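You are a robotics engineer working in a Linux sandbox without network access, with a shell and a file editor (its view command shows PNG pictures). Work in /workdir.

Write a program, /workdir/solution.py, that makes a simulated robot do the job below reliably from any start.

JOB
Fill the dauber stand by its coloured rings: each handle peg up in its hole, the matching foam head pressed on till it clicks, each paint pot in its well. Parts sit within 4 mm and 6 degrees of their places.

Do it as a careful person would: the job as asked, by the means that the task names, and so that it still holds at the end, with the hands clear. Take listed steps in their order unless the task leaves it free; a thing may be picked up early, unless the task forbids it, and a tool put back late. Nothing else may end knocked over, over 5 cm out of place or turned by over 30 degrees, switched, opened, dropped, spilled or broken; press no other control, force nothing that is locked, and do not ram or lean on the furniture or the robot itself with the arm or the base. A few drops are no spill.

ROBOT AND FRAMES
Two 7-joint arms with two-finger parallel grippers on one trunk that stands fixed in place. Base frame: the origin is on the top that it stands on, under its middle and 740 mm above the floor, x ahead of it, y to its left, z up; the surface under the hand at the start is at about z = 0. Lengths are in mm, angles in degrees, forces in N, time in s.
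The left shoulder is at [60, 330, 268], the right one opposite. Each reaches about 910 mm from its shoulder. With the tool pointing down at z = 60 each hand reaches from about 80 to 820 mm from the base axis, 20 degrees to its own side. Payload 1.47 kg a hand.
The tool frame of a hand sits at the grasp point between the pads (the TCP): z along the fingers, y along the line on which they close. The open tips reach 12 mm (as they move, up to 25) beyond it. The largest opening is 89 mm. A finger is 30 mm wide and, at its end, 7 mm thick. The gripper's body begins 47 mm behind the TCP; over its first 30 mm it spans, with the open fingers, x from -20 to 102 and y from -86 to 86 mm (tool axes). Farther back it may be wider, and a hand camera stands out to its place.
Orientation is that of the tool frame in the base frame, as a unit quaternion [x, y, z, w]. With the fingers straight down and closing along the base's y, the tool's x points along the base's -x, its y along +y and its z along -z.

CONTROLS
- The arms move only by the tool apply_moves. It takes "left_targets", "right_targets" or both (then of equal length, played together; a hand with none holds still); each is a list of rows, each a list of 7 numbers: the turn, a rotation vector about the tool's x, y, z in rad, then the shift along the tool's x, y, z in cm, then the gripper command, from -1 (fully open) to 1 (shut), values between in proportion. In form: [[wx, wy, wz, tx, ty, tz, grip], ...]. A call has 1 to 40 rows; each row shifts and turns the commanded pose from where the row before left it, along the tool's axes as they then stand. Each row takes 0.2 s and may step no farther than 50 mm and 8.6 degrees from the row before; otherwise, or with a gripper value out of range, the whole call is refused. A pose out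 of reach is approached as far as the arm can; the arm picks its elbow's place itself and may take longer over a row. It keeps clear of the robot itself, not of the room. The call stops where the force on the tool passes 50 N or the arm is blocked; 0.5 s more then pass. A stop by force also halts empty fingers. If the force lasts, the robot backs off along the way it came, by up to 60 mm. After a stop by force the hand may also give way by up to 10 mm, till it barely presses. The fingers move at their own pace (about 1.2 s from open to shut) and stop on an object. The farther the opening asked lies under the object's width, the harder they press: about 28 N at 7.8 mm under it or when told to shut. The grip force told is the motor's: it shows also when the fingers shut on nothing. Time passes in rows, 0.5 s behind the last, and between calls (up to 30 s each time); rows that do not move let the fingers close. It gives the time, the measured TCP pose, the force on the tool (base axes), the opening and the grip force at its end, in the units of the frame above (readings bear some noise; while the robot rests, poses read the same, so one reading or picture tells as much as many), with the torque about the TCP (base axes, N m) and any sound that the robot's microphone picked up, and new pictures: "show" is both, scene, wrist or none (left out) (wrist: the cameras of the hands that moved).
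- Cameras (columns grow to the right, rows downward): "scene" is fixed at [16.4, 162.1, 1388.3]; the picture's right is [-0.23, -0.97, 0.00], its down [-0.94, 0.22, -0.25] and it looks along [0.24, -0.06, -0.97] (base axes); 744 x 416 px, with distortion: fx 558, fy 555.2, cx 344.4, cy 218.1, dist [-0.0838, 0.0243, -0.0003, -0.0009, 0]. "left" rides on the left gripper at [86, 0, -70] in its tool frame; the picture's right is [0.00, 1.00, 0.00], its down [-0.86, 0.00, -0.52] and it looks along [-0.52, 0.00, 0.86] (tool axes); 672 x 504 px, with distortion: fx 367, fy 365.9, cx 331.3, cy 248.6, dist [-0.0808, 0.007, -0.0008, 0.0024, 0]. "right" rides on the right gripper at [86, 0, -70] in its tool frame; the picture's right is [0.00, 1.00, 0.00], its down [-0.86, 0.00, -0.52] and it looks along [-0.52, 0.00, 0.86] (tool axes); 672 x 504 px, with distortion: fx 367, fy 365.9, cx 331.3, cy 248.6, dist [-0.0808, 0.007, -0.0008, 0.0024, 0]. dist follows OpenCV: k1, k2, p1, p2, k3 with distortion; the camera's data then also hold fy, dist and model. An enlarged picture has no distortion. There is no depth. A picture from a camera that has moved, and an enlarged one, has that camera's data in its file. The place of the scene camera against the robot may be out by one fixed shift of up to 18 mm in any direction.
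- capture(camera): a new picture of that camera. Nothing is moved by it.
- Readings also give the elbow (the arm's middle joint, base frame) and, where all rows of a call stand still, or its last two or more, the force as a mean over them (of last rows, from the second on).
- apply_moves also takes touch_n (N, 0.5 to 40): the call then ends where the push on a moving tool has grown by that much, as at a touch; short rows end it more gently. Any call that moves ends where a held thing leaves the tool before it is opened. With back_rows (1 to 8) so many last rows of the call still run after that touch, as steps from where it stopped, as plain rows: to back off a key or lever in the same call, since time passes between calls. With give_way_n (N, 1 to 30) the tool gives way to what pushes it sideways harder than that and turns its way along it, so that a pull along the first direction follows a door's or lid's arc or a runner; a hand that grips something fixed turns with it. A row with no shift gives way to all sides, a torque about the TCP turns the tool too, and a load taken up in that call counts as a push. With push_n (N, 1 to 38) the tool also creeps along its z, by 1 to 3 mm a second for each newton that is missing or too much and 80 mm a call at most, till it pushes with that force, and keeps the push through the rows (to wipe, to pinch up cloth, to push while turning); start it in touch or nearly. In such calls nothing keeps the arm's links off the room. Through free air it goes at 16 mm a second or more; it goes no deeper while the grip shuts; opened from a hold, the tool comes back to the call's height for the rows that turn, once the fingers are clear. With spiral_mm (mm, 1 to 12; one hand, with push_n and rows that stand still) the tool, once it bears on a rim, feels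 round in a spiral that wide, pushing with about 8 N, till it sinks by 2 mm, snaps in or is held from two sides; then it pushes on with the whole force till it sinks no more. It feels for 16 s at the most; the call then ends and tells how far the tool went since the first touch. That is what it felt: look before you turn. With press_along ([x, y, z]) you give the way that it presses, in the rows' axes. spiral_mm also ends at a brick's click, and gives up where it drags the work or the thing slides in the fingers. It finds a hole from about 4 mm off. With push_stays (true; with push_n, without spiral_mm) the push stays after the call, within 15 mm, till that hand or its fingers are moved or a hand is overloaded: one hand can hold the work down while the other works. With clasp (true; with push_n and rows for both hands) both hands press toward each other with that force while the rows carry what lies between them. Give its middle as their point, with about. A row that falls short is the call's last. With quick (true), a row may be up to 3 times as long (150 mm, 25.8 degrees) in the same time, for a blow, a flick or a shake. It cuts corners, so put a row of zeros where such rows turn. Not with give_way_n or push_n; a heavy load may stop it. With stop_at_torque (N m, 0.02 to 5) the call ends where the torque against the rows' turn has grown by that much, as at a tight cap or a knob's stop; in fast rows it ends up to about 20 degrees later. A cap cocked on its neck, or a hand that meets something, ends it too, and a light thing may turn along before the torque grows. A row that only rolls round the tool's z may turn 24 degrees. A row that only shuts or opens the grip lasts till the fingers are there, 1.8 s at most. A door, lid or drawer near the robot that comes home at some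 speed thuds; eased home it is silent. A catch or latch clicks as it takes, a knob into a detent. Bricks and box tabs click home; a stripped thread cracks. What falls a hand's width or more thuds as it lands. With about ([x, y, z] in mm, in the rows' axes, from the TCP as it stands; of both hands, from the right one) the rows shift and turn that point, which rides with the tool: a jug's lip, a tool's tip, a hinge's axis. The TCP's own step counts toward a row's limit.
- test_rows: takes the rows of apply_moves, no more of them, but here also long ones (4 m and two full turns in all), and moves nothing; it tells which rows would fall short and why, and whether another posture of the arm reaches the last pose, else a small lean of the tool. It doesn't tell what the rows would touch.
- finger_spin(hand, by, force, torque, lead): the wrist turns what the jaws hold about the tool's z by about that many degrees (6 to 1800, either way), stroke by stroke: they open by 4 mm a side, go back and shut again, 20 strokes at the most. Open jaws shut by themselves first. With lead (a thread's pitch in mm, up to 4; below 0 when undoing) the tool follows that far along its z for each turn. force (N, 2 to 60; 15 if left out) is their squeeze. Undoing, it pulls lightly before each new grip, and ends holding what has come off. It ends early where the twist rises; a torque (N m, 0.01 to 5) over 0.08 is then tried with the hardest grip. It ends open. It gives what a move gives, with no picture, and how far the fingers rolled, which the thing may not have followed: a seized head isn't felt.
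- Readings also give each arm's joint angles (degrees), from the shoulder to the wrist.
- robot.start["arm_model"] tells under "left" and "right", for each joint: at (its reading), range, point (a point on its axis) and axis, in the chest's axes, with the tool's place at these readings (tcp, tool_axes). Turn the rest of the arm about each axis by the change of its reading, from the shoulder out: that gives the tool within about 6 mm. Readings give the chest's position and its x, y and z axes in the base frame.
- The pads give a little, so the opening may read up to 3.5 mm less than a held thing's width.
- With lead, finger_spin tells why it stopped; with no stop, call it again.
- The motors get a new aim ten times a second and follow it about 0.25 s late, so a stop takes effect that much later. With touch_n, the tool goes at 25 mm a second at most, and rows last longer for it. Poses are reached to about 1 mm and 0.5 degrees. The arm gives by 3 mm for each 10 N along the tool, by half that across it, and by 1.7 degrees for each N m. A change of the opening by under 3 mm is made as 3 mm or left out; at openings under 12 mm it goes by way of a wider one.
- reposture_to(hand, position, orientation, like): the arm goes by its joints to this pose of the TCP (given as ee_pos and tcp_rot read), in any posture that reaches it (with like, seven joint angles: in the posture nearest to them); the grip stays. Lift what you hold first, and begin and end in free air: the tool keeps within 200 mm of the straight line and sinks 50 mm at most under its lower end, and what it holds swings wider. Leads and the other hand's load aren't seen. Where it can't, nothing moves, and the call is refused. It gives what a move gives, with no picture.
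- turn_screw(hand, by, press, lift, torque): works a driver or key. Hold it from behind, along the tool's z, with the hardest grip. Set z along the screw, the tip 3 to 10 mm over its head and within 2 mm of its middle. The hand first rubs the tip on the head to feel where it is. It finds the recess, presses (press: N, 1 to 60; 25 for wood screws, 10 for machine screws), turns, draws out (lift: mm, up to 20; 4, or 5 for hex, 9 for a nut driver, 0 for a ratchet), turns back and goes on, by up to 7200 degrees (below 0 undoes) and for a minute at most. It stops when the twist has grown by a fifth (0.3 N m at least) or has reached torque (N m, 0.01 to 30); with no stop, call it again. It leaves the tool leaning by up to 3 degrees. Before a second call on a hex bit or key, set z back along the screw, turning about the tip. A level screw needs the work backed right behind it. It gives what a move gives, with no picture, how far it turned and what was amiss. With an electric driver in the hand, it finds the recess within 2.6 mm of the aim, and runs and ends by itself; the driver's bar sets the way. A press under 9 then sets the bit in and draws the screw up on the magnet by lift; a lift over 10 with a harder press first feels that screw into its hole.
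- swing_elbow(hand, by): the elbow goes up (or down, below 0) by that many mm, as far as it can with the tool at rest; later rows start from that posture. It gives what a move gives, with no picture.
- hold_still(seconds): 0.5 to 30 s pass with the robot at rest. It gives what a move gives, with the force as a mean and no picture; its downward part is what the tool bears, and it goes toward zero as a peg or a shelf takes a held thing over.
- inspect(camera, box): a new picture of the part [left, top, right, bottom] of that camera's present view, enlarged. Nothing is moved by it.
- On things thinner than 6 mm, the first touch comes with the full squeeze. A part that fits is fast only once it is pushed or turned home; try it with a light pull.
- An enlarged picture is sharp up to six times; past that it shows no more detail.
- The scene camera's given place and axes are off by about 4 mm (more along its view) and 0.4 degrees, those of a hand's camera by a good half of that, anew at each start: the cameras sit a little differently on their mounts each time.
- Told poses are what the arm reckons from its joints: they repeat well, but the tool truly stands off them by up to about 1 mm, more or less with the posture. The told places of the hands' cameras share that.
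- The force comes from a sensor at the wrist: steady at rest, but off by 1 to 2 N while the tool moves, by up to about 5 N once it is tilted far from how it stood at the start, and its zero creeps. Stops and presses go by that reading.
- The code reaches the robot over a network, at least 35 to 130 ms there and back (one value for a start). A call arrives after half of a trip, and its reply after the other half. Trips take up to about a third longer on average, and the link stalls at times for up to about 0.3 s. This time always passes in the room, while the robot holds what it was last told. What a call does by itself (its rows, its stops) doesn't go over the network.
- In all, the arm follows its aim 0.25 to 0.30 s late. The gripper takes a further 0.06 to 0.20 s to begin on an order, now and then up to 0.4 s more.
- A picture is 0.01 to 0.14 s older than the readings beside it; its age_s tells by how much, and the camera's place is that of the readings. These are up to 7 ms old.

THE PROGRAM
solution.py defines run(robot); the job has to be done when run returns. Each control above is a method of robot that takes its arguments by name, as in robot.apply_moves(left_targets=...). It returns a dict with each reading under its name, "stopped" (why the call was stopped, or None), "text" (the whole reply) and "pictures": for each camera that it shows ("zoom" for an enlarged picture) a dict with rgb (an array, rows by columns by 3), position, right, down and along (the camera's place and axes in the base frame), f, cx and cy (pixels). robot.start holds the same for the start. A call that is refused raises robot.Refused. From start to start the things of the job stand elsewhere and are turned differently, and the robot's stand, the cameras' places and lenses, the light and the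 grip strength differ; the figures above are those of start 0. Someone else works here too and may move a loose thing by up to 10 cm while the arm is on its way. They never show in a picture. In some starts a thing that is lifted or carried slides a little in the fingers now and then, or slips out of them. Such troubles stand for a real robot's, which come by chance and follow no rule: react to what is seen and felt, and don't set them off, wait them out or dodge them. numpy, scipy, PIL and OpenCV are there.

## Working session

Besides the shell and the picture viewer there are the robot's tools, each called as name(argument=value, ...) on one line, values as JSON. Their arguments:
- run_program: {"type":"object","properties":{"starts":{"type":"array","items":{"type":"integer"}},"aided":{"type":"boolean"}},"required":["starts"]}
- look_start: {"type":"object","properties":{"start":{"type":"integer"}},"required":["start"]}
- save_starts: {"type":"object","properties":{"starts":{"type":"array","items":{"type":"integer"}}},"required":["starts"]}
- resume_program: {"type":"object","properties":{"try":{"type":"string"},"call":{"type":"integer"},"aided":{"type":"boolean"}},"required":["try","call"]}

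Start 0 reads:
time: 0.0
left_ee_pos: [363.4, 286.5, 366.9]
left_tcp_rot: [0.0, 1.0, 0.0, 0.001]
left_ft_force: [0.0, 0.0, 0.0]
left_ft_torque: [0.0, 0.0, 0.0]
left_width: 88.8
left_grip_force: 0.1
left_joint angles: [69.2, -46.6, -36.7, 122.0, -26.0, 97.4, -141.5]
left_elbow: [24.0, 513.2, 500.0]
right_ee_pos: [462.5, -10.3, 362.0]
right_tcp_rot: [0.001, 1.0, 0.0, -0.001]
right_ft_force: [0.0, 0.0, 0.0]
right_ft_torque: [0.0, 0.0, 0.0]
right_width: 88.8
right_grip_force: 0.1
right_joint angles: [25.7, 8.0, 14.1, 85.6, -1.9, 86.7, -140.0]
right_elbow: [137.0, -278.9, 551.0]
chest position: [0.1, 0.0, 268.1]
chest axes: [[1.0, 0.0, 0.0], [0.0, 1.0, 0.0], [0.0, 0.0, 1.0]]
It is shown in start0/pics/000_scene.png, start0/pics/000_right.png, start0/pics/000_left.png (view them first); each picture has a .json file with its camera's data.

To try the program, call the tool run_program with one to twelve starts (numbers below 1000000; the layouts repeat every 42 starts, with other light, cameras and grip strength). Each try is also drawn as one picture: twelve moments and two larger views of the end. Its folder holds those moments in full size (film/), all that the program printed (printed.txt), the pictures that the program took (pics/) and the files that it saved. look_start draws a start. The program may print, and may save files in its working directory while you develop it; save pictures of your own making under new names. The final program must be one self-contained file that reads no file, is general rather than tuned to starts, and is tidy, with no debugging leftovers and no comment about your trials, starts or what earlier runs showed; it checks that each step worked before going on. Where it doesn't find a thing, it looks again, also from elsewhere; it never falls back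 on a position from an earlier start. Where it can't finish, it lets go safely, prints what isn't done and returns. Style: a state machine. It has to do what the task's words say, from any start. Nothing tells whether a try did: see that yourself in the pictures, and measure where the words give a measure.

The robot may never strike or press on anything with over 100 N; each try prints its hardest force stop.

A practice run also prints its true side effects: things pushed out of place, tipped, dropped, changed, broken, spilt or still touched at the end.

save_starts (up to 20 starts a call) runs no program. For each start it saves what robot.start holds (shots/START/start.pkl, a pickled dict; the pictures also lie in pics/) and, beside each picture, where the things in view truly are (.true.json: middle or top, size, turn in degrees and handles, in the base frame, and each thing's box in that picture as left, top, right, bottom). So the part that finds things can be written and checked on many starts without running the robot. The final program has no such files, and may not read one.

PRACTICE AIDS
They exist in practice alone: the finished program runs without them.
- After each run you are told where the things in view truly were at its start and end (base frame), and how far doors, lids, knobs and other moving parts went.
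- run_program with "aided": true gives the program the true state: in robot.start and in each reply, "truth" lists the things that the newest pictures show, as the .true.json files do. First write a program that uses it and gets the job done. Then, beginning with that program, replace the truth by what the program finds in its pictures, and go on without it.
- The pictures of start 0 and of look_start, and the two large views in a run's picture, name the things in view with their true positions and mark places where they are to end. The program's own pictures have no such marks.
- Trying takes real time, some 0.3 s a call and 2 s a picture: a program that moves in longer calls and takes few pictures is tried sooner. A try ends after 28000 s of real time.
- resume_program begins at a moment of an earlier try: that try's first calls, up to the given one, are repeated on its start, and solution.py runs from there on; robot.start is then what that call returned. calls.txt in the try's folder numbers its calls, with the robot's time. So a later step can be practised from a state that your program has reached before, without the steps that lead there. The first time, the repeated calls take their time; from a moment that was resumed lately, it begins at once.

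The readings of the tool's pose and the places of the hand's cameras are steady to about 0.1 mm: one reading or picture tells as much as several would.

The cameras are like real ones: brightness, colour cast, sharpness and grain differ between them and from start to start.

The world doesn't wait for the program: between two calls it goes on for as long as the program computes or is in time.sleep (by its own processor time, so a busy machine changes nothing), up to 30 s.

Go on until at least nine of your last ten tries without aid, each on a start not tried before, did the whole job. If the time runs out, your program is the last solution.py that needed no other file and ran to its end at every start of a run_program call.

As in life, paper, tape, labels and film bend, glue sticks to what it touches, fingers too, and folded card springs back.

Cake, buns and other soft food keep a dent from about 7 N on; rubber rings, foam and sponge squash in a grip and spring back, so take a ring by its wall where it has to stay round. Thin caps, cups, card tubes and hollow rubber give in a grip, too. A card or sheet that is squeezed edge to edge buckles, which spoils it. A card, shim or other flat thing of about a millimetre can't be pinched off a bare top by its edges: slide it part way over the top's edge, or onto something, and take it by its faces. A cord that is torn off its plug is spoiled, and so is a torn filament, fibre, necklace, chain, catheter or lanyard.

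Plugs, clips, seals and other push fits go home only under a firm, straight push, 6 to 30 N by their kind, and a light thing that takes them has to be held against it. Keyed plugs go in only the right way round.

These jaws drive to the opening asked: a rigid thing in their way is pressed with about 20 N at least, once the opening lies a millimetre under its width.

```bash
cd /workdir; ls -laR . | head -50; cat start0/pics/*.json; nproc; free -g; python3 -V; python3 -c "import cv2, scipy, numpy; print(cv2.__version__, scipy.__version__, numpy.__version__)"
```

```text
.:
total 16
drwxr-xr-x  4 agent agent 4096 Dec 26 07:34 .
drwxr-xr-x 22 root  root  4096 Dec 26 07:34 ..
drwxr-xr-x  2 agent agent 4096 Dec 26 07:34 pics
drwxr-xr-x  3 agent agent 4096 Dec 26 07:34 start0

./pics:
total 8
drwxr-xr-x 2 agent agent 4096 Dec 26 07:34 .
drwxr-xr-x 4 agent agent 4096 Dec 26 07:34 ..

./start0:
total 12
drwxr-xr-x 3 agent agent 4096 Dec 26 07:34 .
drwxr-xr-x 4 agent agent 4096 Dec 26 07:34 ..
drwxr-xr-x 2 agent agent 4096 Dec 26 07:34 pics

./start0/pics:
total 1120
drwxr-xr-x 2 agent agent   4096 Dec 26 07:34 .
drwxr-xr-x 3 agent agent   4096 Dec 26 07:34 ..
-rw-r--r-- 1 agent agent    269 Jan  1  1970 000_left.json
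-rw-r--r-- 1 agent agent 362239 Jan  1  1970 000_left.png
-rw-r--r-- 1 agent agent    271 Jan  1  1970 000_right.json
-rw-r--r-- 1 agent agent 322391 Jan  1  1970 000_right.png
-rw-r--r-- 1 agent agent    276 Jan  1  1970 000_scene.json
-rw-r--r-- 1 agent agent 436398 Jan  1  1970 000_scene.png
{"position": [277.4, 287.9, 437.4], "right": [0.0022, 1.0, 0.0001], "down": [0.8557, -0.0019, 0.5175], "along": [0.5175, -0.001, -0.8557], "f": 367.0, "cx": 331.3, "cy": 248.6, "fy": 365.9, "dist": [-0.0808, 0.007, -0.0008, 0.0024, 0], "model": "radial", "age_s": 0.02}{"position": [376.7, -10.6, 431.8], "right": [0.0042, 1.0, 0.0009], "down": [0.8568, -0.0041, 0.5157], "along": [0.5157, -0.0013, -0.8568], "f": 367.0, "cx": 331.3, "cy": 248.6, "fy": 365.9, "dist": [-0.0808, 0.007, -0.0008, 0.0024, 0], "model": "radial", "age_s": 0.037}{"position": [16.4, 162.1, 1388.3], "right": [-0.2272, -0.9738, 0.0], "down": [-0.9441, 0.2203, -0.2452], "along": [0.2388, -0.0557, -0.9695], "f": 558.0, "cx": 344.4, "cy": 218.1, "fy": 555.2, "dist": [-0.0838, 0.0243, -0.0003, -0.0009, 0], "model": "radial", "age_s": 0.041}2
               total        used        free      shared  buff/cache   available
Mem:               3           0           3           0           0           3
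Swap:              0           0           0
Python 3.13.15
4.12.0 1.16.1 2.3.5
```

View /workdir/start0/pics/000_scene.png

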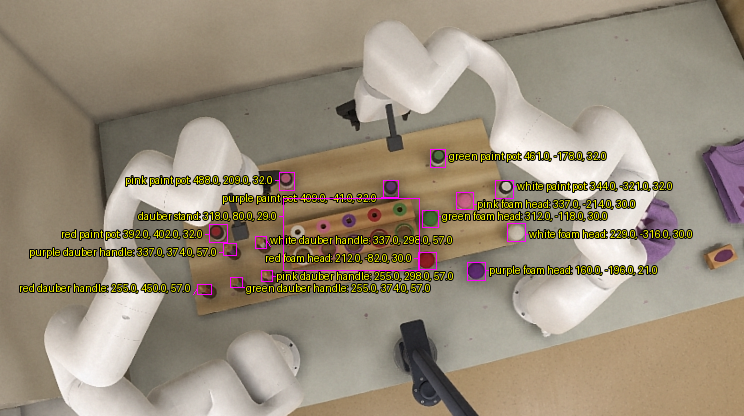

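View /workdir/start0/pics/000_right.png

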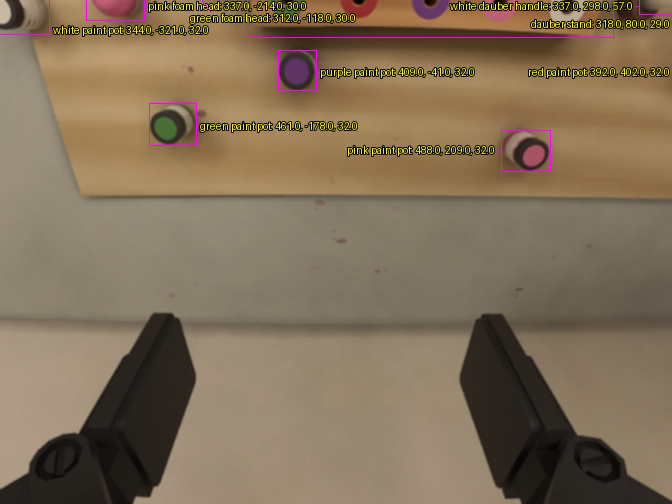

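View /workdir/start0/pics/000_left.png

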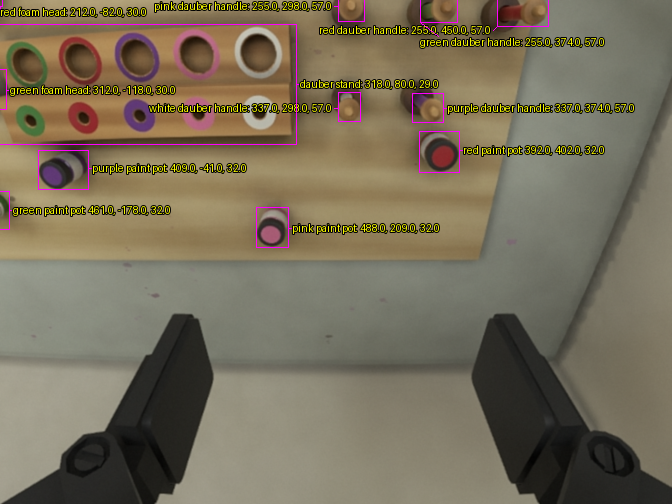

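save_starts(starts=[0,1,2,3,4,5,6,7,8,9,10,11,12,13,14,15,16,17,18,19])

```text
shots/0: start.pkl, pics/000_scene.true.json, pics/000_right.true.json, pics/000_left.true.json
shots/1: start.pkl, pics/000_scene.true.json, pics/000_right.true.json, pics/000_left.true.json
shots/2: start.pkl, pics/000_scene.true.json, pics/000_right.true.json, pics/000_left.true.json
shots/3: start.pkl, pics/000_scene.true.json, pics/000_right.true.json, pics/000_left.true.json
shots/4: start.pkl, pics/000_scene.true.json, pics/000_right.true.json, pics/000_left.true.json
shots/5: start.pkl, pics/000_scene.true.json, pics/000_right.true.json, pics/000_left.true.json
shots/6: start.pkl, pics/000_scene.true.json, pics/000_right.true.json, pics/000_left.true.json
shots/7: start.pkl, pics/000_scene.true.json, pics/000_right.true.json, pics/000_left.true.json
shots/8: start.pkl, pics/000_scene.true.json, pics/000_right.true.json, pics/000_left.true.json
shots/9: start.pkl, pics/000_scene.true.json, pics/000_right.true.json, pics/000_left.true.json
shots/10: start.pkl, pics/000_scene.true.json, pics/000_right.true.json, pics/000_left.true.json
shots/11: start.pkl, pics/000_scene.true.json, pics/000_right.true.json, pics/000_left.true.json
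shots/12: start.pkl, pics/000_scene.true.json, pics/000_right.true.json, pics/000_left.true.json
shots/13: start.pkl, pics/000_scene.true.json, pics/000_right.true.json, pics/000_left.true.json
shots/14: start.pkl, pics/000_scene.true.json, pics/000_right.true.json, pics/000_left.true.json
shots/15: start.pkl, pics/000_scene.true.json, pics/000_right.true.json, pics/000_left.true.json
shots/16: start.pkl, pics/000_scene.true.json, pics/000_right.true.json, pics/000_left.true.json
shots/17: start.pkl, pics/000_scene.true.json, pics/000_right.true.json, pics/000_left.true.json
shots/18: start.pkl, pics/000_scene.true.json, pics/000_right.true.json, pics/000_left.true.json
shots/19: start.pkl, pics/000_scene.true.json, pics/000_right.true.json, pics/000_left.true.json
```

look_start(start=1)

```text
time: 0.0
left_ee_pos: [66.0, 624.0, 323.7]
left_tcp_rot: [0.0, 1.0, 0.0, 0.0]
left_ft_force: [0.0, 0.0, 0.0]
left_ft_torque: [0.0, 0.0, 0.0]
left_width: 88.7
left_grip_force: 0.1
left_joint angles: [-83.2, -36.5, -4.0, 133.3, -2.4, 83.1, 93.9]
left_elbow: [40.9, 198.9, 534.9]
right_ee_pos: [462.9, 7.3, 300.1]
right_tcp_rot: [0.0, 1.0, 0.0, 0.0]
right_ft_force: [0.0, 0.0, 0.0]
right_ft_torque: [0.0, 0.0, 0.0]
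right_width: 88.7
right_grip_force: 0.1
right_joint angles: [29.2, 9.3, 11.9, 94.0, -1.9, 76.9, -138.7]
right_elbow: [140.1, -273.1, 548.9]
chest position: [-0.2, 0.1, 268.0]
chest axes: [[1.0, 0.0, 0.0], [0.0, 1.0, 0.0], [0.0, 0.0, 1.0]]
pictures: runs/002_start1/pics/000_scene.png, runs/002_start1/pics/000_right.png, runs/002_start1/pics/000_left.png
```

```bash
cd /workdir; ls shots/0 shots/0/pics; cat shots/0/pics/000_scene.true.json; python3 -c "
import pickle
s=pickle.load(open('shots/0/start.pkl','rb'))
for k,v in s.items():
    if k=='pictures':
        for c,p in v.items(): print(c,{a:(b.shape if a=='rgb' else b) for a,b in p.items()})
    else: print(k,':',v)
"
```

```text
shots/0:
pics
start.pkl

shots/0/pics:
000_left.json
000_left.png
000_left.true.json
000_right.json
000_right.png
000_right.true.json
000_scene.json
000_scene.png
000_scene.true.json
{"time_s": 0.0, "things": [{"name": "white dauber handle", "centre": [337.0, 298.0, 57.0], "size": [20.0, 20.0, 96.0], "yaw": -90.0, "tilt": 0, "foot_top_z": [9.0, 105.0], "box": [255, 236, 266, 248]}, {"name": "white paint pot", "centre": [344.0, -321.0, 32.0], "size": [34.0, 34.0, 45.0], "yaw": 101.0, "tilt": 0, "foot_top_z": [9.0, 54.0], "box": [495, 180, 513, 198]}, {"name": "pink dauber handle", "centre": [255.0, 298.0, 57.0], "size": [20.0, 20.0, 96.0], "yaw": -90.0, "tilt": 0, "foot_top_z": [9.0, 105.0], "box": [261, 270, 272, 281]}, {"name": "pink paint pot", "centre": [488.0, 209.0, 32.0], "size": [34.0, 34.0, 45.0], "yaw": 148.0, "tilt": 0, "foot_top_z": [9.0, 54.0], "box": [279, 172, 294, 190]}, {"name": "purple dauber handle", "centre": [337.0, 374.0, 57.0], "size": [20.0, 20.0, 96.0], "yaw": -90.0, "tilt": 0, "foot_top_z": [9.0, 105.0], "box": [223, 243, 236, 255]}, {"name": "purple paint pot", "centre":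 [409.0, -41.0, 32.0], "size": [34.0, 34.0, 45.0], "yaw": -35.0, "tilt": 0, "foot_top_z": [9.0, 54.0], "box": [383, 180, 398, 197]}, {"name": "red dauber handle", "centre": [255.0, 450.0, 57.0], "size": [20.0, 20.0, 96.0], "yaw": -90.0, "tilt": 0, "foot_top_z": [9.0, 105.0], "box": [197, 284, 211, 294]}, {"name": "red paint pot", "centre": [392.0, 402.0, 32.0], "size": [34.0, 34.0, 45.0], "yaw": 179.0, "tilt": 0, "foot_top_z": [9.0, 54.0], "box": [209, 224, 227, 242]}, {"name": "green dauber handle", "centre": [255.0, 374.0, 57.0], "size": [20.0, 20.0, 96.0], "yaw": -90.0, "tilt": 0, "foot_top_z": [9.0, 105.0], "box": [230, 277, 242, 287]}, {"name": "green paint pot", "centre": [461.0, -178.0, 32.0], "size": [34.0, 34.0, 45.0], "yaw": 162.0, "tilt": 0, "foot_top_z": [9.0, 54.0], "box": [430, 149, 445, 167]}, {"name": "white foam head", "centre": [229.0, -316.0, 30.0], "size": [41.0, 41.0, 42.0], "yaw": -81.0, "tilt": 0, "foot_top_z": [9.0, 52.0], "box": [507, 223, 525, 241]}, {"name": "pink foam head", "centre": [337.0, -214.0, 30.0], "size": [41.0, 41.0, 42.0], "yaw": -90.0, "tilt": 0, "foot_top_z": [9.0, 52.0], "box": [456, 192, 473, 209]}, {"name": "purple foam head", "centre": [160.0, -196.0, 21.0], "size": [41.0, 41.0, 42.0], "yaw": -32.0, "tilt": 0, "foot_top_z": [0.0, 43.0], "box": [467, 262, 485, 280]}, {"name": "red foam head", "centre": [212.0, -82.0, 30.0], "size": [41.0, 41.0, 42.0], "yaw": -170.0, "tilt": 0, "foot_top_z": [9.0, 52.0], "box": [418, 252, 436, 269]}, {"name": "green foam head", "centre": [312.0, -118.0, 30.0], "size": [41.0, 41.0, 42.0], "yaw": 2.0, "tilt": 0, "foot_top_z": [9.0, 52.0], "box": [422, 210, 438, 227]}, {"name": "dauber stand", "centre": [318.0, 80.0, 29.0], "size": [320.0, 104.0, 40.0], "yaw": -90.0, "tilt": 0, "foot_top_z": [9.0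, 49.0], "box": [283, 198, 419, 270]}]}stopped : None
text : time: 0.0
left_ee_pos: [363.4, 286.5, 366.9]
left_tcp_rot: [0.0, 1.0, 0.0, 0.001]
left_ft_force: [0.0, 0.0, 0.0]
left_ft_torque: [0.0, 0.0, 0.0]
left_width: 88.8
left_grip_force: 0.1
left_joint angles: [69.2, -46.6, -36.7, 122.0, -26.0, 97.4, -141.5]
left_elbow: [24.0, 513.2, 500.0]
right_ee_pos: [462.5, -10.3, 362.0]
right_tcp_rot: [0.001, 1.0, 0.0, -0.001]
right_ft_force: [0.0, 0.0, 0.0]
right_ft_torque: [0.0, 0.0, 0.0]
right_width: 88.8
right_grip_force: 0.1
right_joint angles: [25.7, 8.0, 14.1, 85.6, -1.9, 86.7, -140.0]
right_elbow: [137.0, -278.9, 551.0]
chest position: [0.1, 0.0, 268.1]
chest axes: [[1.0, 0.0, 0.0], [0.0, 1.0, 0.0], [0.0, 0.0, 1.0]]
time : 0.0
left_ee_pos : [363.4, 286.5, 366.9]
left_tcp_rot : [0.0, 1.0, 0.0, 0.001]
left_ft_force : [0.0, 0.0, 0.0]
left_ft_torque : [0.0, 0.0, 0.0]
left_width : 88.8
left_grip_force : 0.1
left_joint angles : [69.2, -46.6, -36.7, 122.0, -26.0, 97.4, -141.5]
left_elbow : [24.0, 513.2, 500.0]
right_ee_pos : [462.5, -10.3, 362.0]
right_tcp_rot : [0.001, 1.0, 0.0, -0.001]
right_ft_force : [0.0, 0.0, 0.0]
right_ft_torque : [0.0, 0.0, 0.0]
right_width : 88.8
right_grip_force : 0.1
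right_joint angles : [25.7, 8.0, 14.1, 85.6, -1.9, 86.7, -140.0]
right_elbow : [137.0, -278.9, 551.0]
chest position : [0.1, 0.0, 268.1]
chest axes : [[1.0, 0.0, 0.0], [0.0, 1.0, 0.0], [0.0, 0.0, 1.0]]
scene {'position': array([  16.4,  162.1, 1388.3]), 'right': array([-0.2272, -0.9738,  0.    ]), 'down': array([-0.9441,  0.2203, -0.2452]), 'along': array([ 0.2388, -0.0557, -0.9695]), 'f': 558.0, 'cx': 344.4, 'cy': 218.1, 'fy': 555.2, 'dist': array([-0.0838,  0.0243, -0.0003, -0.0009,  0.    ]), 'model': 'radial', 'age_s': 0.041, 'rgb': (416, 744, 3)}
right {'position': array([376.7, -10.6, 431.8]), 'right': array([4.2e-03, 1.0e+00, 9.0e-04]), 'down': array([ 0.8568, -0.0041,  0.5157]), 'along': array([ 0.5157, -0.0013, -0.8568]), 'f': 367.0, 'cx': 331.3, 'cy': 248.6, 'fy': 365.9, 'dist': array([-0.0808,  0.007 , -0.0008,  0.0024,  0.    ]), 'model': 'radial', 'age_s': 0.037, 'rgb': (504, 672, 3)}
left {'position': array([277.4, 287.9, 437.4]), 'right': array([2.2e-03, 1.0e+00, 1.0e-04]), 'down': array([ 0.8557, -0.0019,  0.5175]), 'along': array([ 0.5175, -0.001 , -0.8557]), 'f': 367.0, 'cx': 331.3, 'cy': 248.6, 'fy': 365.9, 'dist': array([-0.0808,  0.007 , -0.0008,  0.0024,  0.    ]), 'model': 'radial', 'age_s': 0.02, 'rgb': (504, 672, 3)}
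arm_model : {'left': {'at': [69.24, -46.61, -36.67, 122.01, -25.99, 97.44, -141.52], 'range': [[-175.0, 175.0], [-116.0, 118.0], [-175.0, 175.0], [-3.0, 181.0], [-175.0, 175.0], [-95.0, 178.0], [-175.0, 175.0]], 'point': [[60.0, 330.0, 0.0], [60.0, 330.0, 0.0], [-15.5, 529.1, 201.3], [24.1, 513.1, 231.9], [303.8, 333.8, 345.6], [303.8, 333.8, 345.6], [363.3, 286.5, 248.7]], 'axis': [[0.0, 0.0, -1.0], [0.9351, 0.3545, 0.0], [0.2576, -0.6795, -0.687], [0.6046, 0.6679, -0.4339], [-0.7757, 0.6176, -0.1302], [0.6228, 0.7824, 0.0006], [-0.0009, 0.0, 1.0]], 'slides': [False, False, False, False, False, False, False], 'tcp': [363.5, 286.5, 98.9], 'tool_axes': [[-1.0, 0.0007, -0.0009], [0.0007, 1.0, 0.0], [0.0009, 0.0, -1.0]]}, 'right': {'at': [25.73, 7.98, 14.1, 85.56, -1.87, 86.74, -140.04], 'range': [[-175.0, 175.0], [-116.0, 118.0], [-175.0, 175.0], [-3.0, 181.0], [-175.0, 175.0], [-95.0, 178.0], [-175.0, 175.0]], 'point': [[60.0, -330.0, 0.0], [60.0, -330.0, 0.0], [96.7, -312.3, 290.2], [136.5, -278.9, 283.1], [404.3, -59.1, 340.7], [404.3, -59.1, 340.7], [462.5, -10.4, 243.7]], 'axis': [[0.0, 0.0, 1.0], [-0.4342, 0.9008, 0.0], [0.1251, 0.0603, 0.9903], [-0.6385, 0.7689, 0.0338], [0.7668, 0.6393, -0.0576], [-0.6403, 0.7681, 0.0012], [-0.0013, 0.0005, -1.0]], 'slides': [False, False, False, False, False, False, False], 'tcp': [462.3, -10.3, 93.9], 'tool_axes': [[-1.0, 0.0026, 0.0013], [0.0026, 1.0, 0.0005], [-0.0013, 0.0005, -1.0]]}}
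```

save_starts(starts=[20,21,22,23,24,25,26,27,28,29,30,31,32,33,34,35,36,37,38,39])

```text
shots/20: start.pkl, pics/000_scene.true.json, pics/000_right.true.json, pics/000_left.true.json
shots/21: start.pkl, pics/000_scene.true.json, pics/000_right.true.json, pics/000_left.true.json
shots/22: start.pkl, pics/000_scene.true.json, pics/000_right.true.json, pics/000_left.true.json
shots/23: start.pkl, pics/000_scene.true.json, pics/000_right.true.json, pics/000_left.true.json
shots/24: start.pkl, pics/000_scene.true.json, pics/000_right.true.json, pics/000_left.true.json
shots/25: start.pkl, pics/000_scene.true.json, pics/000_right.true.json, pics/000_left.true.json
shots/26: start.pkl, pics/000_scene.true.json, pics/000_right.true.json, pics/000_left.true.json
shots/27: start.pkl, pics/000_scene.true.json, pics/000_right.true.json, pics/000_left.true.json
shots/28: start.pkl, pics/000_scene.true.json, pics/000_right.true.json, pics/000_left.true.json
shots/29: start.pkl, pics/000_scene.true.json, pics/000_right.true.json, pics/000_left.true.json
shots/30: start.pkl, pics/000_scene.true.json, pics/000_right.true.json, pics/000_left.true.json
shots/31: start.pkl, pics/000_scene.true.json, pics/000_right.true.json, pics/000_left.true.json
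shots/32: start.pkl, pics/000_scene.true.json, pics/000_right.true.json, pics/000_left.true.json
shots/33: start.pkl, pics/000_scene.true.json, pics/000_right.true.json, pics/000_left.true.json
shots/34: start.pkl, pics/000_scene.true.json, pics/000_right.true.json, pics/000_left.true.json
shots/35: start.pkl, pics/000_scene.true.json, pics/000_right.true.json, pics/000_left.true.json
shots/36: start.pkl, pics/000_scene.true.json, pics/000_right.true.json, pics/000_left.true.json
shots/37: start.pkl, pics/000_scene.true.json, pics/000_right.true.json, pics/000_left.true.json
shots/38: start.pkl, pics/000_scene.true.json, pics/000_right.true.json, pics/000_left.true.json
shots/39: start.pkl, pics/000_scene.true.json, pics/000_right.true.json, pics/000_left.true.json
```

View /workdir/runs/002_start1/pics/000_scene.png

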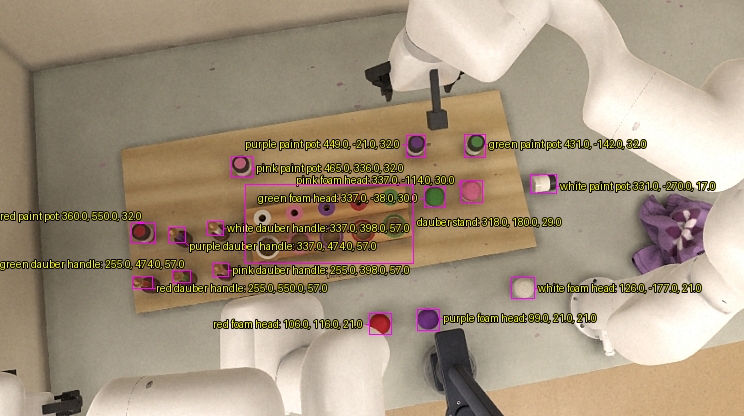

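save_starts(starts=[40,41,42,43,44,45,46,47,48,49,50,51,52,53,54,55,56,57,58,59])

```text
shots/40: start.pkl, pics/000_scene.true.json, pics/000_right.true.json, pics/000_left.true.json
shots/41: start.pkl, pics/000_scene.true.json, pics/000_right.true.json, pics/000_left.true.json
shots/42: start.pkl, pics/000_scene.true.json, pics/000_right.true.json, pics/000_left.true.json
shots/43: start.pkl, pics/000_scene.true.json, pics/000_right.true.json, pics/000_left.true.json
shots/44: start.pkl, pics/000_scene.true.json, pics/000_right.true.json, pics/000_left.true.json
shots/45: start.pkl, pics/000_scene.true.json, pics/000_right.true.json, pics/000_left.true.json
shots/46: start.pkl, pics/000_scene.true.json, pics/000_right.true.json, pics/000_left.true.json
shots/47: start.pkl, pics/000_scene.true.json, pics/000_right.true.json, pics/000_left.true.json
shots/48: start.pkl, pics/000_scene.true.json, pics/000_right.true.json, pics/000_left.true.json
shots/49: start.pkl, pics/000_scene.true.json, pics/000_right.true.json, pics/000_left.true.json
shots/50: start.pkl, pics/000_scene.true.json, pics/000_right.true.json, pics/000_left.true.json
shots/51: start.pkl, pics/000_scene.true.json, pics/000_right.true.json, pics/000_left.true.json
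shots/52: start.pkl, pics/000_scene.true.json, pics/000_right.true.json, pics/000_left.true.json
shots/53: start.pkl, pics/000_scene.true.json, pics/000_right.true.json, pics/000_left.true.json
shots/54: start.pkl, pics/000_scene.true.json, pics/000_right.true.json, pics/000_left.true.json
shots/55: start.pkl, pics/000_scene.true.json, pics/000_right.true.json, pics/000_left.true.json
shots/56: start.pkl, pics/000_scene.true.json, pics/000_right.true.json, pics/000_left.true.json
shots/57: start.pkl, pics/000_scene.true.json, pics/000_right.true.json, pics/000_left.true.json
shots/58: start.pkl, pics/000_scene.true.json, pics/000_right.true.json, pics/000_left.true.json
shots/59: start.pkl, pics/000_scene.true.json, pics/000_right.true.json, pics/000_left.true.json
```

```bash
cd /workdir; cat > survey.py <<'E'
import json,pickle,numpy as np,sys
for s in range(int(sys.argv[1]),int(sys.argv[2])):
    th={}
    for c in ['scene','left','right']:
        for t in json.load(open(f'shots/{s}/pics/000_{c}.true.json'))['things']: th[t['name']]=t
    st=pickle.load(open(f'shots/{s}/start.pkl','rb'))
    print('==',s,len(th),'L',st['left_ee_pos'],'R',st['right_ee_pos'],'cam',st['pictures']['scene']['position'])
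    for kind in ['stand','handle','pot','head']:
        print('   ',kind,' | '.join(f"{n.split()[0]} {t['centre'][0]:.0f},{t['centre'][1]:.0f},{t['centre'][2]:.0f}"+(f" T{t['tilt']} y{t['yaw']}" if t['tilt'] or kind=='stand' else '')+(f" {t['size']}" if kind=='stand' else '') for n,t in th.items() if n.endswith(kind)))
    o=[(n,t['centre']) for n,t in th.items() if n.split()[-1] not in ['stand','handle','pot','head']]
    if o: print('    other',o)
E
python3 survey.py 0 40
```

```text
== 0 16 L [363.4, 286.5, 366.9] R [462.5, -10.3, 362.0] cam [  16.4  162.1 1388.3]
    stand dauber 318,80,29 T0 y-90.0 [320.0, 104.0, 40.0]
    handle white 337,298,57 | pink 255,298,57 | purple 337,374,57 | red 255,450,57 | green 255,374,57
    pot white 344,-321,32 | pink 488,209,32 | purple 409,-41,32 | red 392,402,32 | green 461,-178,32
    head white 229,-316,30 | pink 337,-214,30 | purple 160,-196,21 | red 212,-82,30 | green 312,-118,30
== 1 16 L [66.0, 624.0, 323.7] R [462.9, 7.3, 300.1] cam [ 108.5  183.8 1129.6]
    stand dauber 318,180,29 T0 y-90.0 [320.0, 104.0, 40.0]
    handle white 337,398,57 | pink 255,398,57 | purple 337,474,57 | red 255,550,57 | green 255,474,57
    pot white 331,-270,17 T90 y-2.0 | pink 465,336,32 | purple 449,-21,32 | red 360,550,32 | green 431,-142,32
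    head white 126,-177,21 | pink 337,-114,30 | purple 99,21,21 | red 106,116,21 | green 337,-38,30
== 2 16 L [361.7, 148.8, 345.8] R [440.1, -143.2, 260.8] cam [ -35.   -26.9 1066.5]
    stand dauber 318,-20,29 T0 y-90.0 [320.0, 104.0, 40.0]
    handle white 337,198,57 | pink 255,198,57 | purple 337,274,57 | red 255,350,57 | green 255,274,57
    pot white 358,-423,32 | pink 481,182,32 | purple 390,-214,32 | red 358,361,32 | green 456,-300,32
    head white 270,-423,30 | pink 342,-299,30 | purple 255,-314,30 | red 224,-236,30 | green 337,-238,30
== 3 16 L [426.7, 320.5, 259.5] R [389.4, -39.5, 325.7] cam [  28.3  379.  1371. ]
    stand dauber 318,80,29 T0 y-90.0 [320.0, 104.0, 40.0]
    handle white 337,298,57 | pink 255,298,57 | purple 337,374,57 | red 255,450,57 | green 255,374,57
    pot white 335,-320,32 | pink 417,181,32 | purple 419,-138,32 | red 394,432,32 | green 441,-280,32
    head white 254,-311,30 | pink 335,-254,30 | purple 49,-192,21 | red 224,-132,30 | green 337,-138,30
== 4 16 L [356.8, 160.7, 322.2] R [363.5, -145.2, 322.1] cam [ -49.2 -107.  1047.3]
    stand dauber 318,-20,29 T0 y-90.0 [320.0, 104.0, 40.0]
    handle white 337,198,57 | pink 255,198,57 | purple 337,274,57 | red 255,350,57 | green 255,274,57
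    pot white 327,-376,32 | pink 408,168,32 | purple 490,-143,32 | red 349,335,32 | green 493,-296,32
    head white 255,-390,30 | pink 337,-314,30 | purple 255,-314,30 | red 255,-238,30 | green 337,-238,30
== 5 16 L [405.5, 442.3, 334.3] R [455.0, 84.6, 288.0] cam [ -33.4  420.7 1373.8]
    stand dauber 318,180,29 T0 y-90.0 [320.0, 104.0, 40.0]
    handle white 337,398,57 | pink 255,398,57 | purple 337,474,57 | red 255,550,57 | green 255,474,57
    pot white 337,-190,32 | pink 461,311,32 | purple 419,-38,32 | red 403,527,32 | green 398,-143,32
    head white 116,-212,21 | pink 337,-114,30 | purple 218,-118,30 | red 128,-7,21 | green 337,-38,30
== 6 16 L [369.6, 129.3, 318.6] R [365.5, -140.1, 336.0] cam [ -70.6  -35.  1083. ]
    stand dauber 318,-20,29 T0 y-90.0 [320.0, 104.0, 40.0]
    handle white 337,198,57 | pink 255,198,57 | purple 337,274,57 | red 255,350,57 | green 255,274,57
    pot white 357,-425,32 | pink 423,180,32 | purple 427,-178,32 | red 332,432,17 T90 y-2.0 | green 393,-339,32
    head white 213,-465,20 T88 y-172.0 | pink 330,-329,30 | purple 210,-322,30 | red 240,-228,30 | green 337,-238,30
== 7 16 L [403.4, 225.7, 286.7] R [487.3, -94.2, 296.8] cam [6.0000e-01 3.2700e+01 1.0489e+03]
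    stand dauber 318,-20,29 T0 y-90.0 [320.0, 104.0, 40.0]
    handle white 337,198,57 | pink 255,198,57 | purple 337,274,57 | red 255,350,57 | green 255,274,57
    pot white 337,-390,32 | pink 471,171,32 | purple 414,-157,32 | red 361,377,32 | green 454,-290,32
    head white 232,-419,30 | pink 337,-314,30 | purple 91,-188,21 | red 176,-169,20 T88 y-91.0 | green 337,-238,30
== 8 16 L [366.7, 282.4, 350.0] R [446.9, -120.0, 276.1] cam [ -55.  -145.7 1001.8]
    stand 
    handle white 287,248,57 | pink 205,248,57 | purple 287,324,57 | red 205,400,57 | green 205,324,57
    pot white 304,-342,32 | pink 415,198,32 | purple 396,-174,32 | red 308,382,32 | green 389,-245,32
    head white 3,-180,21 | pink 287,-264,30 | purple 208,-225,30 | red 157,-126,30 | green 287,-188,30
    other [('dauber parts board', [330.0, 30.0, 17.0])]
== 9 16 L [408.4, 367.0, 278.2] R [462.5, -12.5, 330.6] cam [  12.9  -93.5 1010.2]
    stand dauber 318,80,29 T0 y-90.0 [320.0, 104.0, 40.0]
    handle white 337,298,57 | pink 255,298,57 | purple 337,374,57 | red 255,450,57 | green 255,374,57
    pot white 337,-290,32 | pink 414,217,32 | purple 425,-108,32 | red 365,463,32 | green 457,-166,32
    head white 161,-269,21 | pink 348,-207,30 | purple 79,-66,21 | red 229,-29,30 | green 337,-138,30
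== 10 16 L [359.5, 154.2, 339.0] R [363.3, -146.7, 360.1] cam [ 102.7   -4.6 1072.2]
    stand dauber 318,-20,29 T0 y-90.0 [320.0, 104.0, 40.0]
    handle white 337,198,57 | pink 255,198,57 | purple 337,274,57 | red 255,350,57 | green 255,274,57
    pot white 337,-390,32 | pink 441,180,32 | purple 471,-145,32 | red 374,366,32 | green 489,-244,32
    head white 233,-386,30 | pink 393,-307,30 | purple 274,-300,30 | red 131,-213,21 T167 y126.0 | green 395,-228,30
== 11 16 L [373.8, 116.4, 364.1] R [392.2, -246.6, 273.9] cam [ 101.  -114.5 1102. ]
    stand dauber 268,-70,29 T0 y-90.0 [320.0, 104.0, 40.0]
    handle white 287,148,57 | pink 205,148,57 | purple 287,224,57 | red 205,300,57 | green 205,224,57
    pot white 287,-440,32 | pink 387,105,32 | purple 405,-174,32 | red 287,300,32 | green 356,-344,32
    head white 205,-440,30 | pink 287,-364,30 | purple 193,-318,30 | red 119,-246,21 | green 287,-288,30
== 12 16 L [403.7, 226.2, 283.7] R [372.8, -119.9, 342.7] cam [  88.8  137.9 1079.3]
    stand dauber 318,-20,29 T0 y-90.0 [320.0, 104.0, 40.0]
    handle white 337,198,57 | pink 255,198,57 | purple 337,274,57 | red 255,350,57 | green 255,274,57
    pot white 337,-390,32 | pink 473,165,32 | purple 467,-142,32 | red 365,442,23 | green 423,-285,32
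    head white 243,-367,30 | pink 365,-317,30 | purple 255,-314,30 | red 226,-231,30 | green 337,-238,30
== 13 16 L [376.0, 108.8, 308.7] R [336.1, -199.9, 353.3] cam [ -61.1 -126.  1094.5]
    stand dauber 318,-70,29 T0 y-90.0 [320.0, 104.0, 40.0]
    handle white 337,148,57 | pink 255,148,57 | purple 337,224,57 | red 255,300,57 | green 255,224,57
    pot white 362,-523,17 T90 y-178.0 | pink 495,133,32 | purple 409,-233,32 | red 389,287,32 | green 472,-316,32
    head white 242,-474,30 | pink 347,-405,30 | purple 209,-347,30 | red 255,-288,30 | green 337,-288,30
== 14 16 L [186.2, 710.1, 288.6] R [390.3, 26.3, 360.5] cam [ 292.6  584.5 1055.4]
    stand dauber 318,180,29 T0 y-90.0 [320.0, 104.0, 40.0]
    handle white 337,398,57 | pink 255,398,57 | purple 337,474,57 | red 255,550,57 | green 255,474,57
    pot white 337,-190,32 | pink 471,313,32 | purple 414,-5,32 | red 394,512,32 | green 414,-64,32
    head white 103,-133,21 | pink 337,-114,30 | purple 122,-1,21 | red 208,3,30 | green 320,-16,30
== 15 16 L [296.1, 448.7, 291.7] R [387.1, 59.8, 311.0] cam [621.1 203.9 995.9]
    stand dauber 318,180,29 T0 y-90.0 [320.0, 104.0, 40.0]
    handle white 337,398,57 | pink 255,398,57 | purple 337,474,57 | red 255,550,57 | green 255,474,57
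    pot white 337,-190,32 | pink 494,320,32 | purple 415,-2,32 | red 392,525,32 | green 413,-148,32
    head white 137,-195,21 | pink 337,-114,30 | purple 120,11,21 | green 349,-23,30
    other [('dauber parts board', [380.0, 180.0, 17.0])]
== 16 16 L [384.4, 76.6, 304.1] R [366.4, -281.2, 333.3] cam [  98.  -329.1 1060.6]
    stand dauber 268,-70,29 T0 y-90.0 [320.0, 104.0, 40.0]
    handle white 287,148,57 | pink 205,148,57 | purple 287,224,57 | red 205,300,57 | green 205,224,57
    pot white 309,-442,32 | pink 377,30,32 | purple 369,-182,32 | red 327,283,32 | green 394,-343,32
    head white 225,-422,30 | pink 294,-357,30 | purple 230,-345,30 | red 77,-230,21 | green 310,-278,30
== 17 16 L [381.5, 88.1, 330.2] R [340.2, -313.7, 366.7] cam [ 149.8   15.9 1177. ]
    stand dauber 318,-120,29 T0 y-90.0 [320.0, 104.0, 40.0]
    handle white 337,98,57 | pink 255,98,57 | purple 337,174,57 | red 255,250,57 | green 255,174,57
    pot white 370,-525,32 | pink 430,35,32 | purple 418,-301,32 | red 350,248,32 | green 507,-406,32
    head white 227,-641,20 T88 y174.0 | pink 359,-426,30 | purple 266,-425,30 | red 255,-338,30 | green 337,-338,30
== 18 16 L [462.6, 444.1, 268.3] R [386.4, -66.9, 326.4] cam [  99.6  -15.6 1057.6]
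    stand dauber 318,80,29 T0 y-90.0 [320.0, 104.0, 40.0]
    handle white 337,298,57 | pink 255,298,57 | purple 337,374,57 | red 255,450,57 | green 255,374,57
    pot white 341,-328,32 | pink 477,217,32 | purple 423,-115,32 | red 398,411,32 | green 445,-192,32
    head white 78,-221,21 | pink 404,-272,30 | purple 212,-229,30 | red 220,-137,30 | green 337,-138,30
== 19 16 L [342.5, 190.4, 361.4] R [370.7, -128.4, 302.0] cam [  27.6   21.7 1106. ]
    stand dauber 318,-20,29 T0 y-90.0 [320.0, 104.0, 40.0]
    handle white 337,198,57 | pink 255,198,57 | purple 337,274,57 | red 255,350,57 | green 255,274,57
    pot white 406,-477,17 T90 y-179.0 | pink 480,155,32 | purple 438,-218,32 | red 394,318,32 | green 437,-323,32
    head white 211,-410,30 | pink 342,-344,30 | purple 279,-278,30 | red 188,-245,26 T19 y126.0 | green 361,-217,30
== 20 16 L [365.2, 141.5, 354.3] R [415.2, -205.4, 297.7] cam [  91.5  -96.2 1094.5]
    stand dauber 318,-20,29 T0 y-90.0 [320.0, 104.0, 40.0]
    handle white 337,198,57 | pink 255,198,57 | purple 337,274,57 | red 255,350,57 | green 255,274,57
    pot white 398,-358,32 | pink 485,163,32 | purple 483,-203,32 | red 366,375,32 | green 503,-336,32
    head white 264,-420,30 | pink 337,-314,30 | purple 255,-314,30 | red 255,-238,30 | green 369,-228,30
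== 21 16 L [445.6, 250.5, 298.5] R [429.2, -172.4, 267.7] cam [ -74.1   51.6 1019.2]
    stand dauber 318,-20,29 T0 y-90.0 [320.0, 104.0, 40.0]
    handle white 337,198,57 | pink 255,198,57 | purple 337,274,57 | red 255,350,57 | green 255,274,57
    pot white 370,-378,32 | pink 497,124,32 | purple 485,-207,32 | red 364,378,32 | green 488,-306,32
    head white 216,-324,30 | pink 375,-293,30 | purple 311,-300,30 | red 255,-238,30 | green 423,-202,30
== 22 16 L [436.3, 154.3, 284.8] R [372.8, -119.5, 337.4] cam [  19.   125.6 1086.2]
    stand dauber 318,-20,29 T0 y-90.0 [320.0, 104.0, 40.0]
    handle white 337,198,57 | pink 255,198,57 | purple 337,274,57 | red 255,350,57 | green 255,274,57
    pot white 357,-472,17 T90 y2.0 | pink 468,130,32 | purple 449,-199,32 | red 366,337,32 | green 482,-287,32
    head white 267,-351,30 | pink 337,-314,30 | purple 207,-333,30 | red 125,-191,21 T167 y-159.0 | green 359,-239,30
== 23 16 L [436.1, 154.8, 265.0] R [442.4, -135.9, 288.5] cam [  -8.1   16.6 1076.7]
    stand dauber 318,-20,29 T0 y-90.0 [320.0, 104.0, 40.0]
    handle white 337,198,57 | pink 255,198,57 | purple 337,274,57 | red 255,350,57 | green 255,274,57
    pot white 391,-417,32 | pink 492,120,32 | purple 479,-203,32 | red 337,350,32 | green 500,-262,32
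    head white 299,-408,30 | pink 337,-314,30 | purple 255,-314,30 | red 255,-238,30 | green 337,-238,30
== 24 16 L [350.6, 536.4, 345.8] R [462.8, 9.9, 300.5] cam [  10.3   -8.8 1023.4]
    stand dauber 318,180,29 T0 y-90.0 [320.0, 104.0, 40.0]
    handle white 337,398,57 | pink 255,398,57 | purple 337,474,57 | red 255,550,57 | green 255,474,57
    pot white 383,-211,32 | pink 427,298,32 | purple 400,-40,32 | red 348,524,32 | green 455,-124,32
    head white 85,-172,21 | pink 337,-114,30 | purple 226,-150,30 | red 91,-4,21 | green 337,-38,30
== 25 16 L [375.3, 113.4, 338.5] R [406.2, -221.7, 294.1] cam [  85.4 -229.4 1099.6]
    stand dauber 268,-70,29 T0 y-90.0 [320.0, 104.0, 40.0]
    handle white 287,148,57 | pink 205,148,57 | purple 287,224,57 | red 205,300,57 | green 205,224,57
    pot white 302,-452,32 | pink 436,53,32 | purple 369,-288,32 | red 351,263,32 | green 369,-364,32
    head pink 308,-358,30 | purple 236,-375,30 | red 159,-243,30 | green 287,-288,30
    other [('dauber parts board', [330.0, -70.0, 17.0])]
== 26 16 L [422.5, 188.6, 294.0] R [371.3, -121.7, 362.5] cam [   2.   -12.7 1079.6]
    stand dauber 318,-20,29 T0 y-90.0 [320.0, 104.0, 40.0]
    handle white 337,198,57 | pink 255,198,57 | purple 337,274,57 | red 255,350,57 | green 255,274,57
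    pot white 331,-366,32 | pink 442,103,32 | purple 471,-209,32 | red 403,433,17 T90 y0.0 | green 494,-334,32
    head white 241,-421,30 | pink 337,-314,30 | purple 255,-314,30 | red 276,-249,30 | green 337,-238,30
== 27 16 L [454.4, 84.7, 268.0] R [379.8, -264.3, 307.0] cam [  -8.6 -243.9 1070.9]
    stand dauber 318,-120,29 T0 y-90.0 [320.0, 104.0, 40.0]
    handle white 337,98,57 | pink 255,98,57 | purple 337,174,57 | red 255,250,57 | green 255,174,57
    pot white 394,-479,32 | pink 435,17,32 | purple 448,-311,32 | red 413,274,32 | green 481,-403,32
    head white 224,-475,30 | pink 403,-409,30 | purple 255,-414,30 | red 277,-332,30 | green 365,-321,30
== 28 16 L [416.4, 202.0, 290.9] R [355.9, -163.7, 363.6] cam [ -76.3  -39.4 1026.6]
    stand dauber 318,-20,29 T0 y-90.0 [320.0, 104.0, 40.0]
    handle white 337,198,57 | pink 255,198,57 | purple 337,274,57 | red 255,350,57 | green 255,274,57
    pot white 337,-390,32 | pink 453,134,32 | purple 415,-136,32 | red 354,385,32 | green 466,-304,32
    head pink 354,-327,30 | purple 256,-335,30 | red 126,-219,21 T167 y-57.0 | green 397,-238,30
    other [('dauber parts board', [380.0, -20.0, 17.0])]
== 29 16 L [441.8, 138.1, 274.0] R [341.5, -191.7, 362.4] cam [  52.1  -83.8 1108.7]
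    stand 
    handle white 287,198,57 | pink 205,198,57 | purple 287,274,57 | red 205,350,57 | green 205,274,57
    pot white 303,-407,32 | pink 437,108,32 | purple 408,-200,32 | red 350,343,32 | green 393,-342,32
    head white 176,-427,30 | pink 298,-328,30 | purple 223,-345,30 | red 104,-154,21 | green 287,-238,30
    other [('dauber parts board', [330.0, -20.0, 17.0])]
== 30 16 L [361.1, 150.9, 318.4] R [406.8, -221.0, 318.9] cam [ -77.9  -32.8 1046.5]
    stand dauber 318,-70,29 T0 y-90.0 [320.0, 104.0, 40.0]
    handle white 337,148,57 | pink 255,148,57 | purple 337,224,57 | red 255,300,57 | green 255,224,57
    pot white 337,-440,32 | pink 476,47,32 | purple 419,-288,32 | red 364,293,32 | green 473,-310,32
    head white 230,-420,30 | pink 337,-364,30 | purple 263,-318,30 | red 164,-185,20 T88 y96.0 | green 337,-288,30
== 31 16 L [385.7, 255.1, 340.5] R [446.9, -120.0, 280.0] cam [  11.6  -89.1 1068. ]
    stand 
    handle white 287,248,57 | pink 205,248,57 | purple 287,324,57 | red 205,400,57 | green 205,324,57
    pot white 278,-376,32 | pink 382,176,32 | purple 369,-188,32 | red 343,363,32 | green 379,-281,32
    head white 196,-377,30 | pink 287,-264,30 | purple 13,-206,21 | red 184,-232,30 | green 287,-188,30
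    other [('dauber parts board', [330.0, 30.0, 17.0])]
== 32 16 L [416.5, 201.5, 269.0] R [455.9, -196.3, 267.0] cam [ -35.5   28.3 1044. ]
    stand dauber 318,-20,29 T0 y-90.0 [320.0, 104.0, 40.0]
    handle white 337,198,57 | pink 255,198,57 | purple 337,274,57 | red 255,350,57 | green 255,274,57
    pot white 337,-390,32 | pink 458,152,32 | purple 430,-121,32 | red 399,299,32 | green 439,-261,32
    head white 96,-238,21 | pink 337,-314,30 | purple 273,-341,30 | red 232,-234,30 | green 337,-238,30
== 33 16 L [389.3, 43.0, 283.9] R [328.1, -213.7, 366.5] cam [ -54.  -137.7 1085.5]
    stand dauber 318,-120,29 T0 y-90.0 [320.0, 104.0, 40.0]
    handle white 337,98,57 | pink 255,98,57 | purple 337,174,57 | red 255,250,57 | green 255,174,57
    pot white 353,-496,32 | pink 486,53,32 | purple 469,-294,32 | red 422,255,32 | green 473,-377,32
    head white 286,-521,30 | pink 359,-398,30 | purple 292,-414,30 | red 177,-189,21 | green 337,-338,30
== 34 16 L [438.3, 257.5, 324.9] R [440.3, -142.6, 274.5] cam [9.0000e-01 1.7160e+02 1.4242e+03]
    stand dauber 318,-20,29 T0 y-90.0 [320.0, 104.0, 40.0]
    handle white 337,198,57 | pink 255,198,57 | purple 337,274,57 | red 255,350,57 | green 255,274,57
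    pot white 337,-390,32 | pink 502,137,32 | purple 406,-200,32 | red 385,300,32 | green 437,-291,32
    head white 171,-424,20 T88 y98.0 | pink 329,-331,30 | purple 34,-192,21 | red 173,-166,21 | green 337,-238,30
== 35 16 L [349.7, 176.4, 328.4] R [365.7, -138.7, 345.8] cam [ 101.7 -134.  1095.5]
    stand dauber 318,-20,29 T0 y-90.0 [320.0, 104.0, 40.0]
    handle white 337,198,57 | pink 255,198,57 | purple 337,274,57 | red 255,350,57 | green 255,274,57
    pot white 376,-412,32 | pink 426,125,32 | purple 404,-236,32 | red 386,317,32 | green 487,-279,32
    head white 306,-397,30 | pink 387,-310,30 | purple 307,-320,30 | red 216,-214,30 | green 337,-238,30
== 36 16 L [369.9, 127.2, 311.3] R [418.8, -197.6, 300.7] cam [ -42.1  -92.7 1093.4]
    stand dauber 318,-70,29 T0 y-90.0 [320.0, 104.0, 40.0]
    handle white 337,148,57 | pink 255,148,57 | purple 337,224,57 | red 255,300,57 | green 255,224,57
    pot white 367,-420,32 | pink 490,140,32 | purple 406,-230,32 | red 346,280,32 | green 438,-365,32
    head white 220,-496,26 T20 y-179.0 | pink 337,-364,30 | purple 230,-332,30 | red 226,-251,30 | green 337,-288,30
== 37 16 L [390.5, 28.5, 319.3] R [278.1, -666.3, 280.3] cam [ 277.6 -566.2 1120.9]
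    stand 
    handle white 337,98,57 | pink 255,98,57 | purple 337,174,57 | red 255,250,57 | green 255,174,57
    pot white 399,-512,32 | pink 435,63,32 | purple 431,-323,32 | red 373,263,32 | green 514,-413,32
    head white 232,-499,30 | pink 354,-431,30 | purple 288,-419,30 | red 231,-319,30 | green 315,-335,30
    other [('lilac t-shirt', [165.0, -836.0, 32.0])]
== 38 16 L [428.9, 173.7, 290.8] R [424.8, -183.6, 283.2] cam [  17.4   31.2 1076.6]
    stand dauber 318,-20,29 T0 y-90.0 [320.0, 104.0, 40.0]
    handle white 337,198,57 | pink 255,198,57 | purple 337,274,57 | red 255,350,57 | green 255,274,57
    pot white 385,-373,32 | pink 443,171,32 | purple 441,-198,32 | red 347,370,32 | green 502,-335,32
    head white 233,-413,30 | pink 398,-253,30 | purple 242,-332,30 | red 255,-238,30 | green 337,-238,30
== 39 16 L [362.3, 148.0, 315.7] R [426.4, -179.5, 276.8] cam [ -74.4  -68.5 1033.2]
    stand dauber 318,-20,29 T0 y-90.0 [320.0, 104.0, 40.0]
    handle white 337,198,57 | pink 255,198,57 | purple 337,274,57 | red 255,350,57 | green 255,274,57
    pot white 391,-380,32 | pink 471,194,32 | purple 461,-224,32 | red 402,312,32 | green 461,-363,32
    head white 175,-375,20 T88 y-70.0 | pink 371,-307,30 | purple 297,-314,30 | red 137,-237,21 | green 337,-238,30
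```

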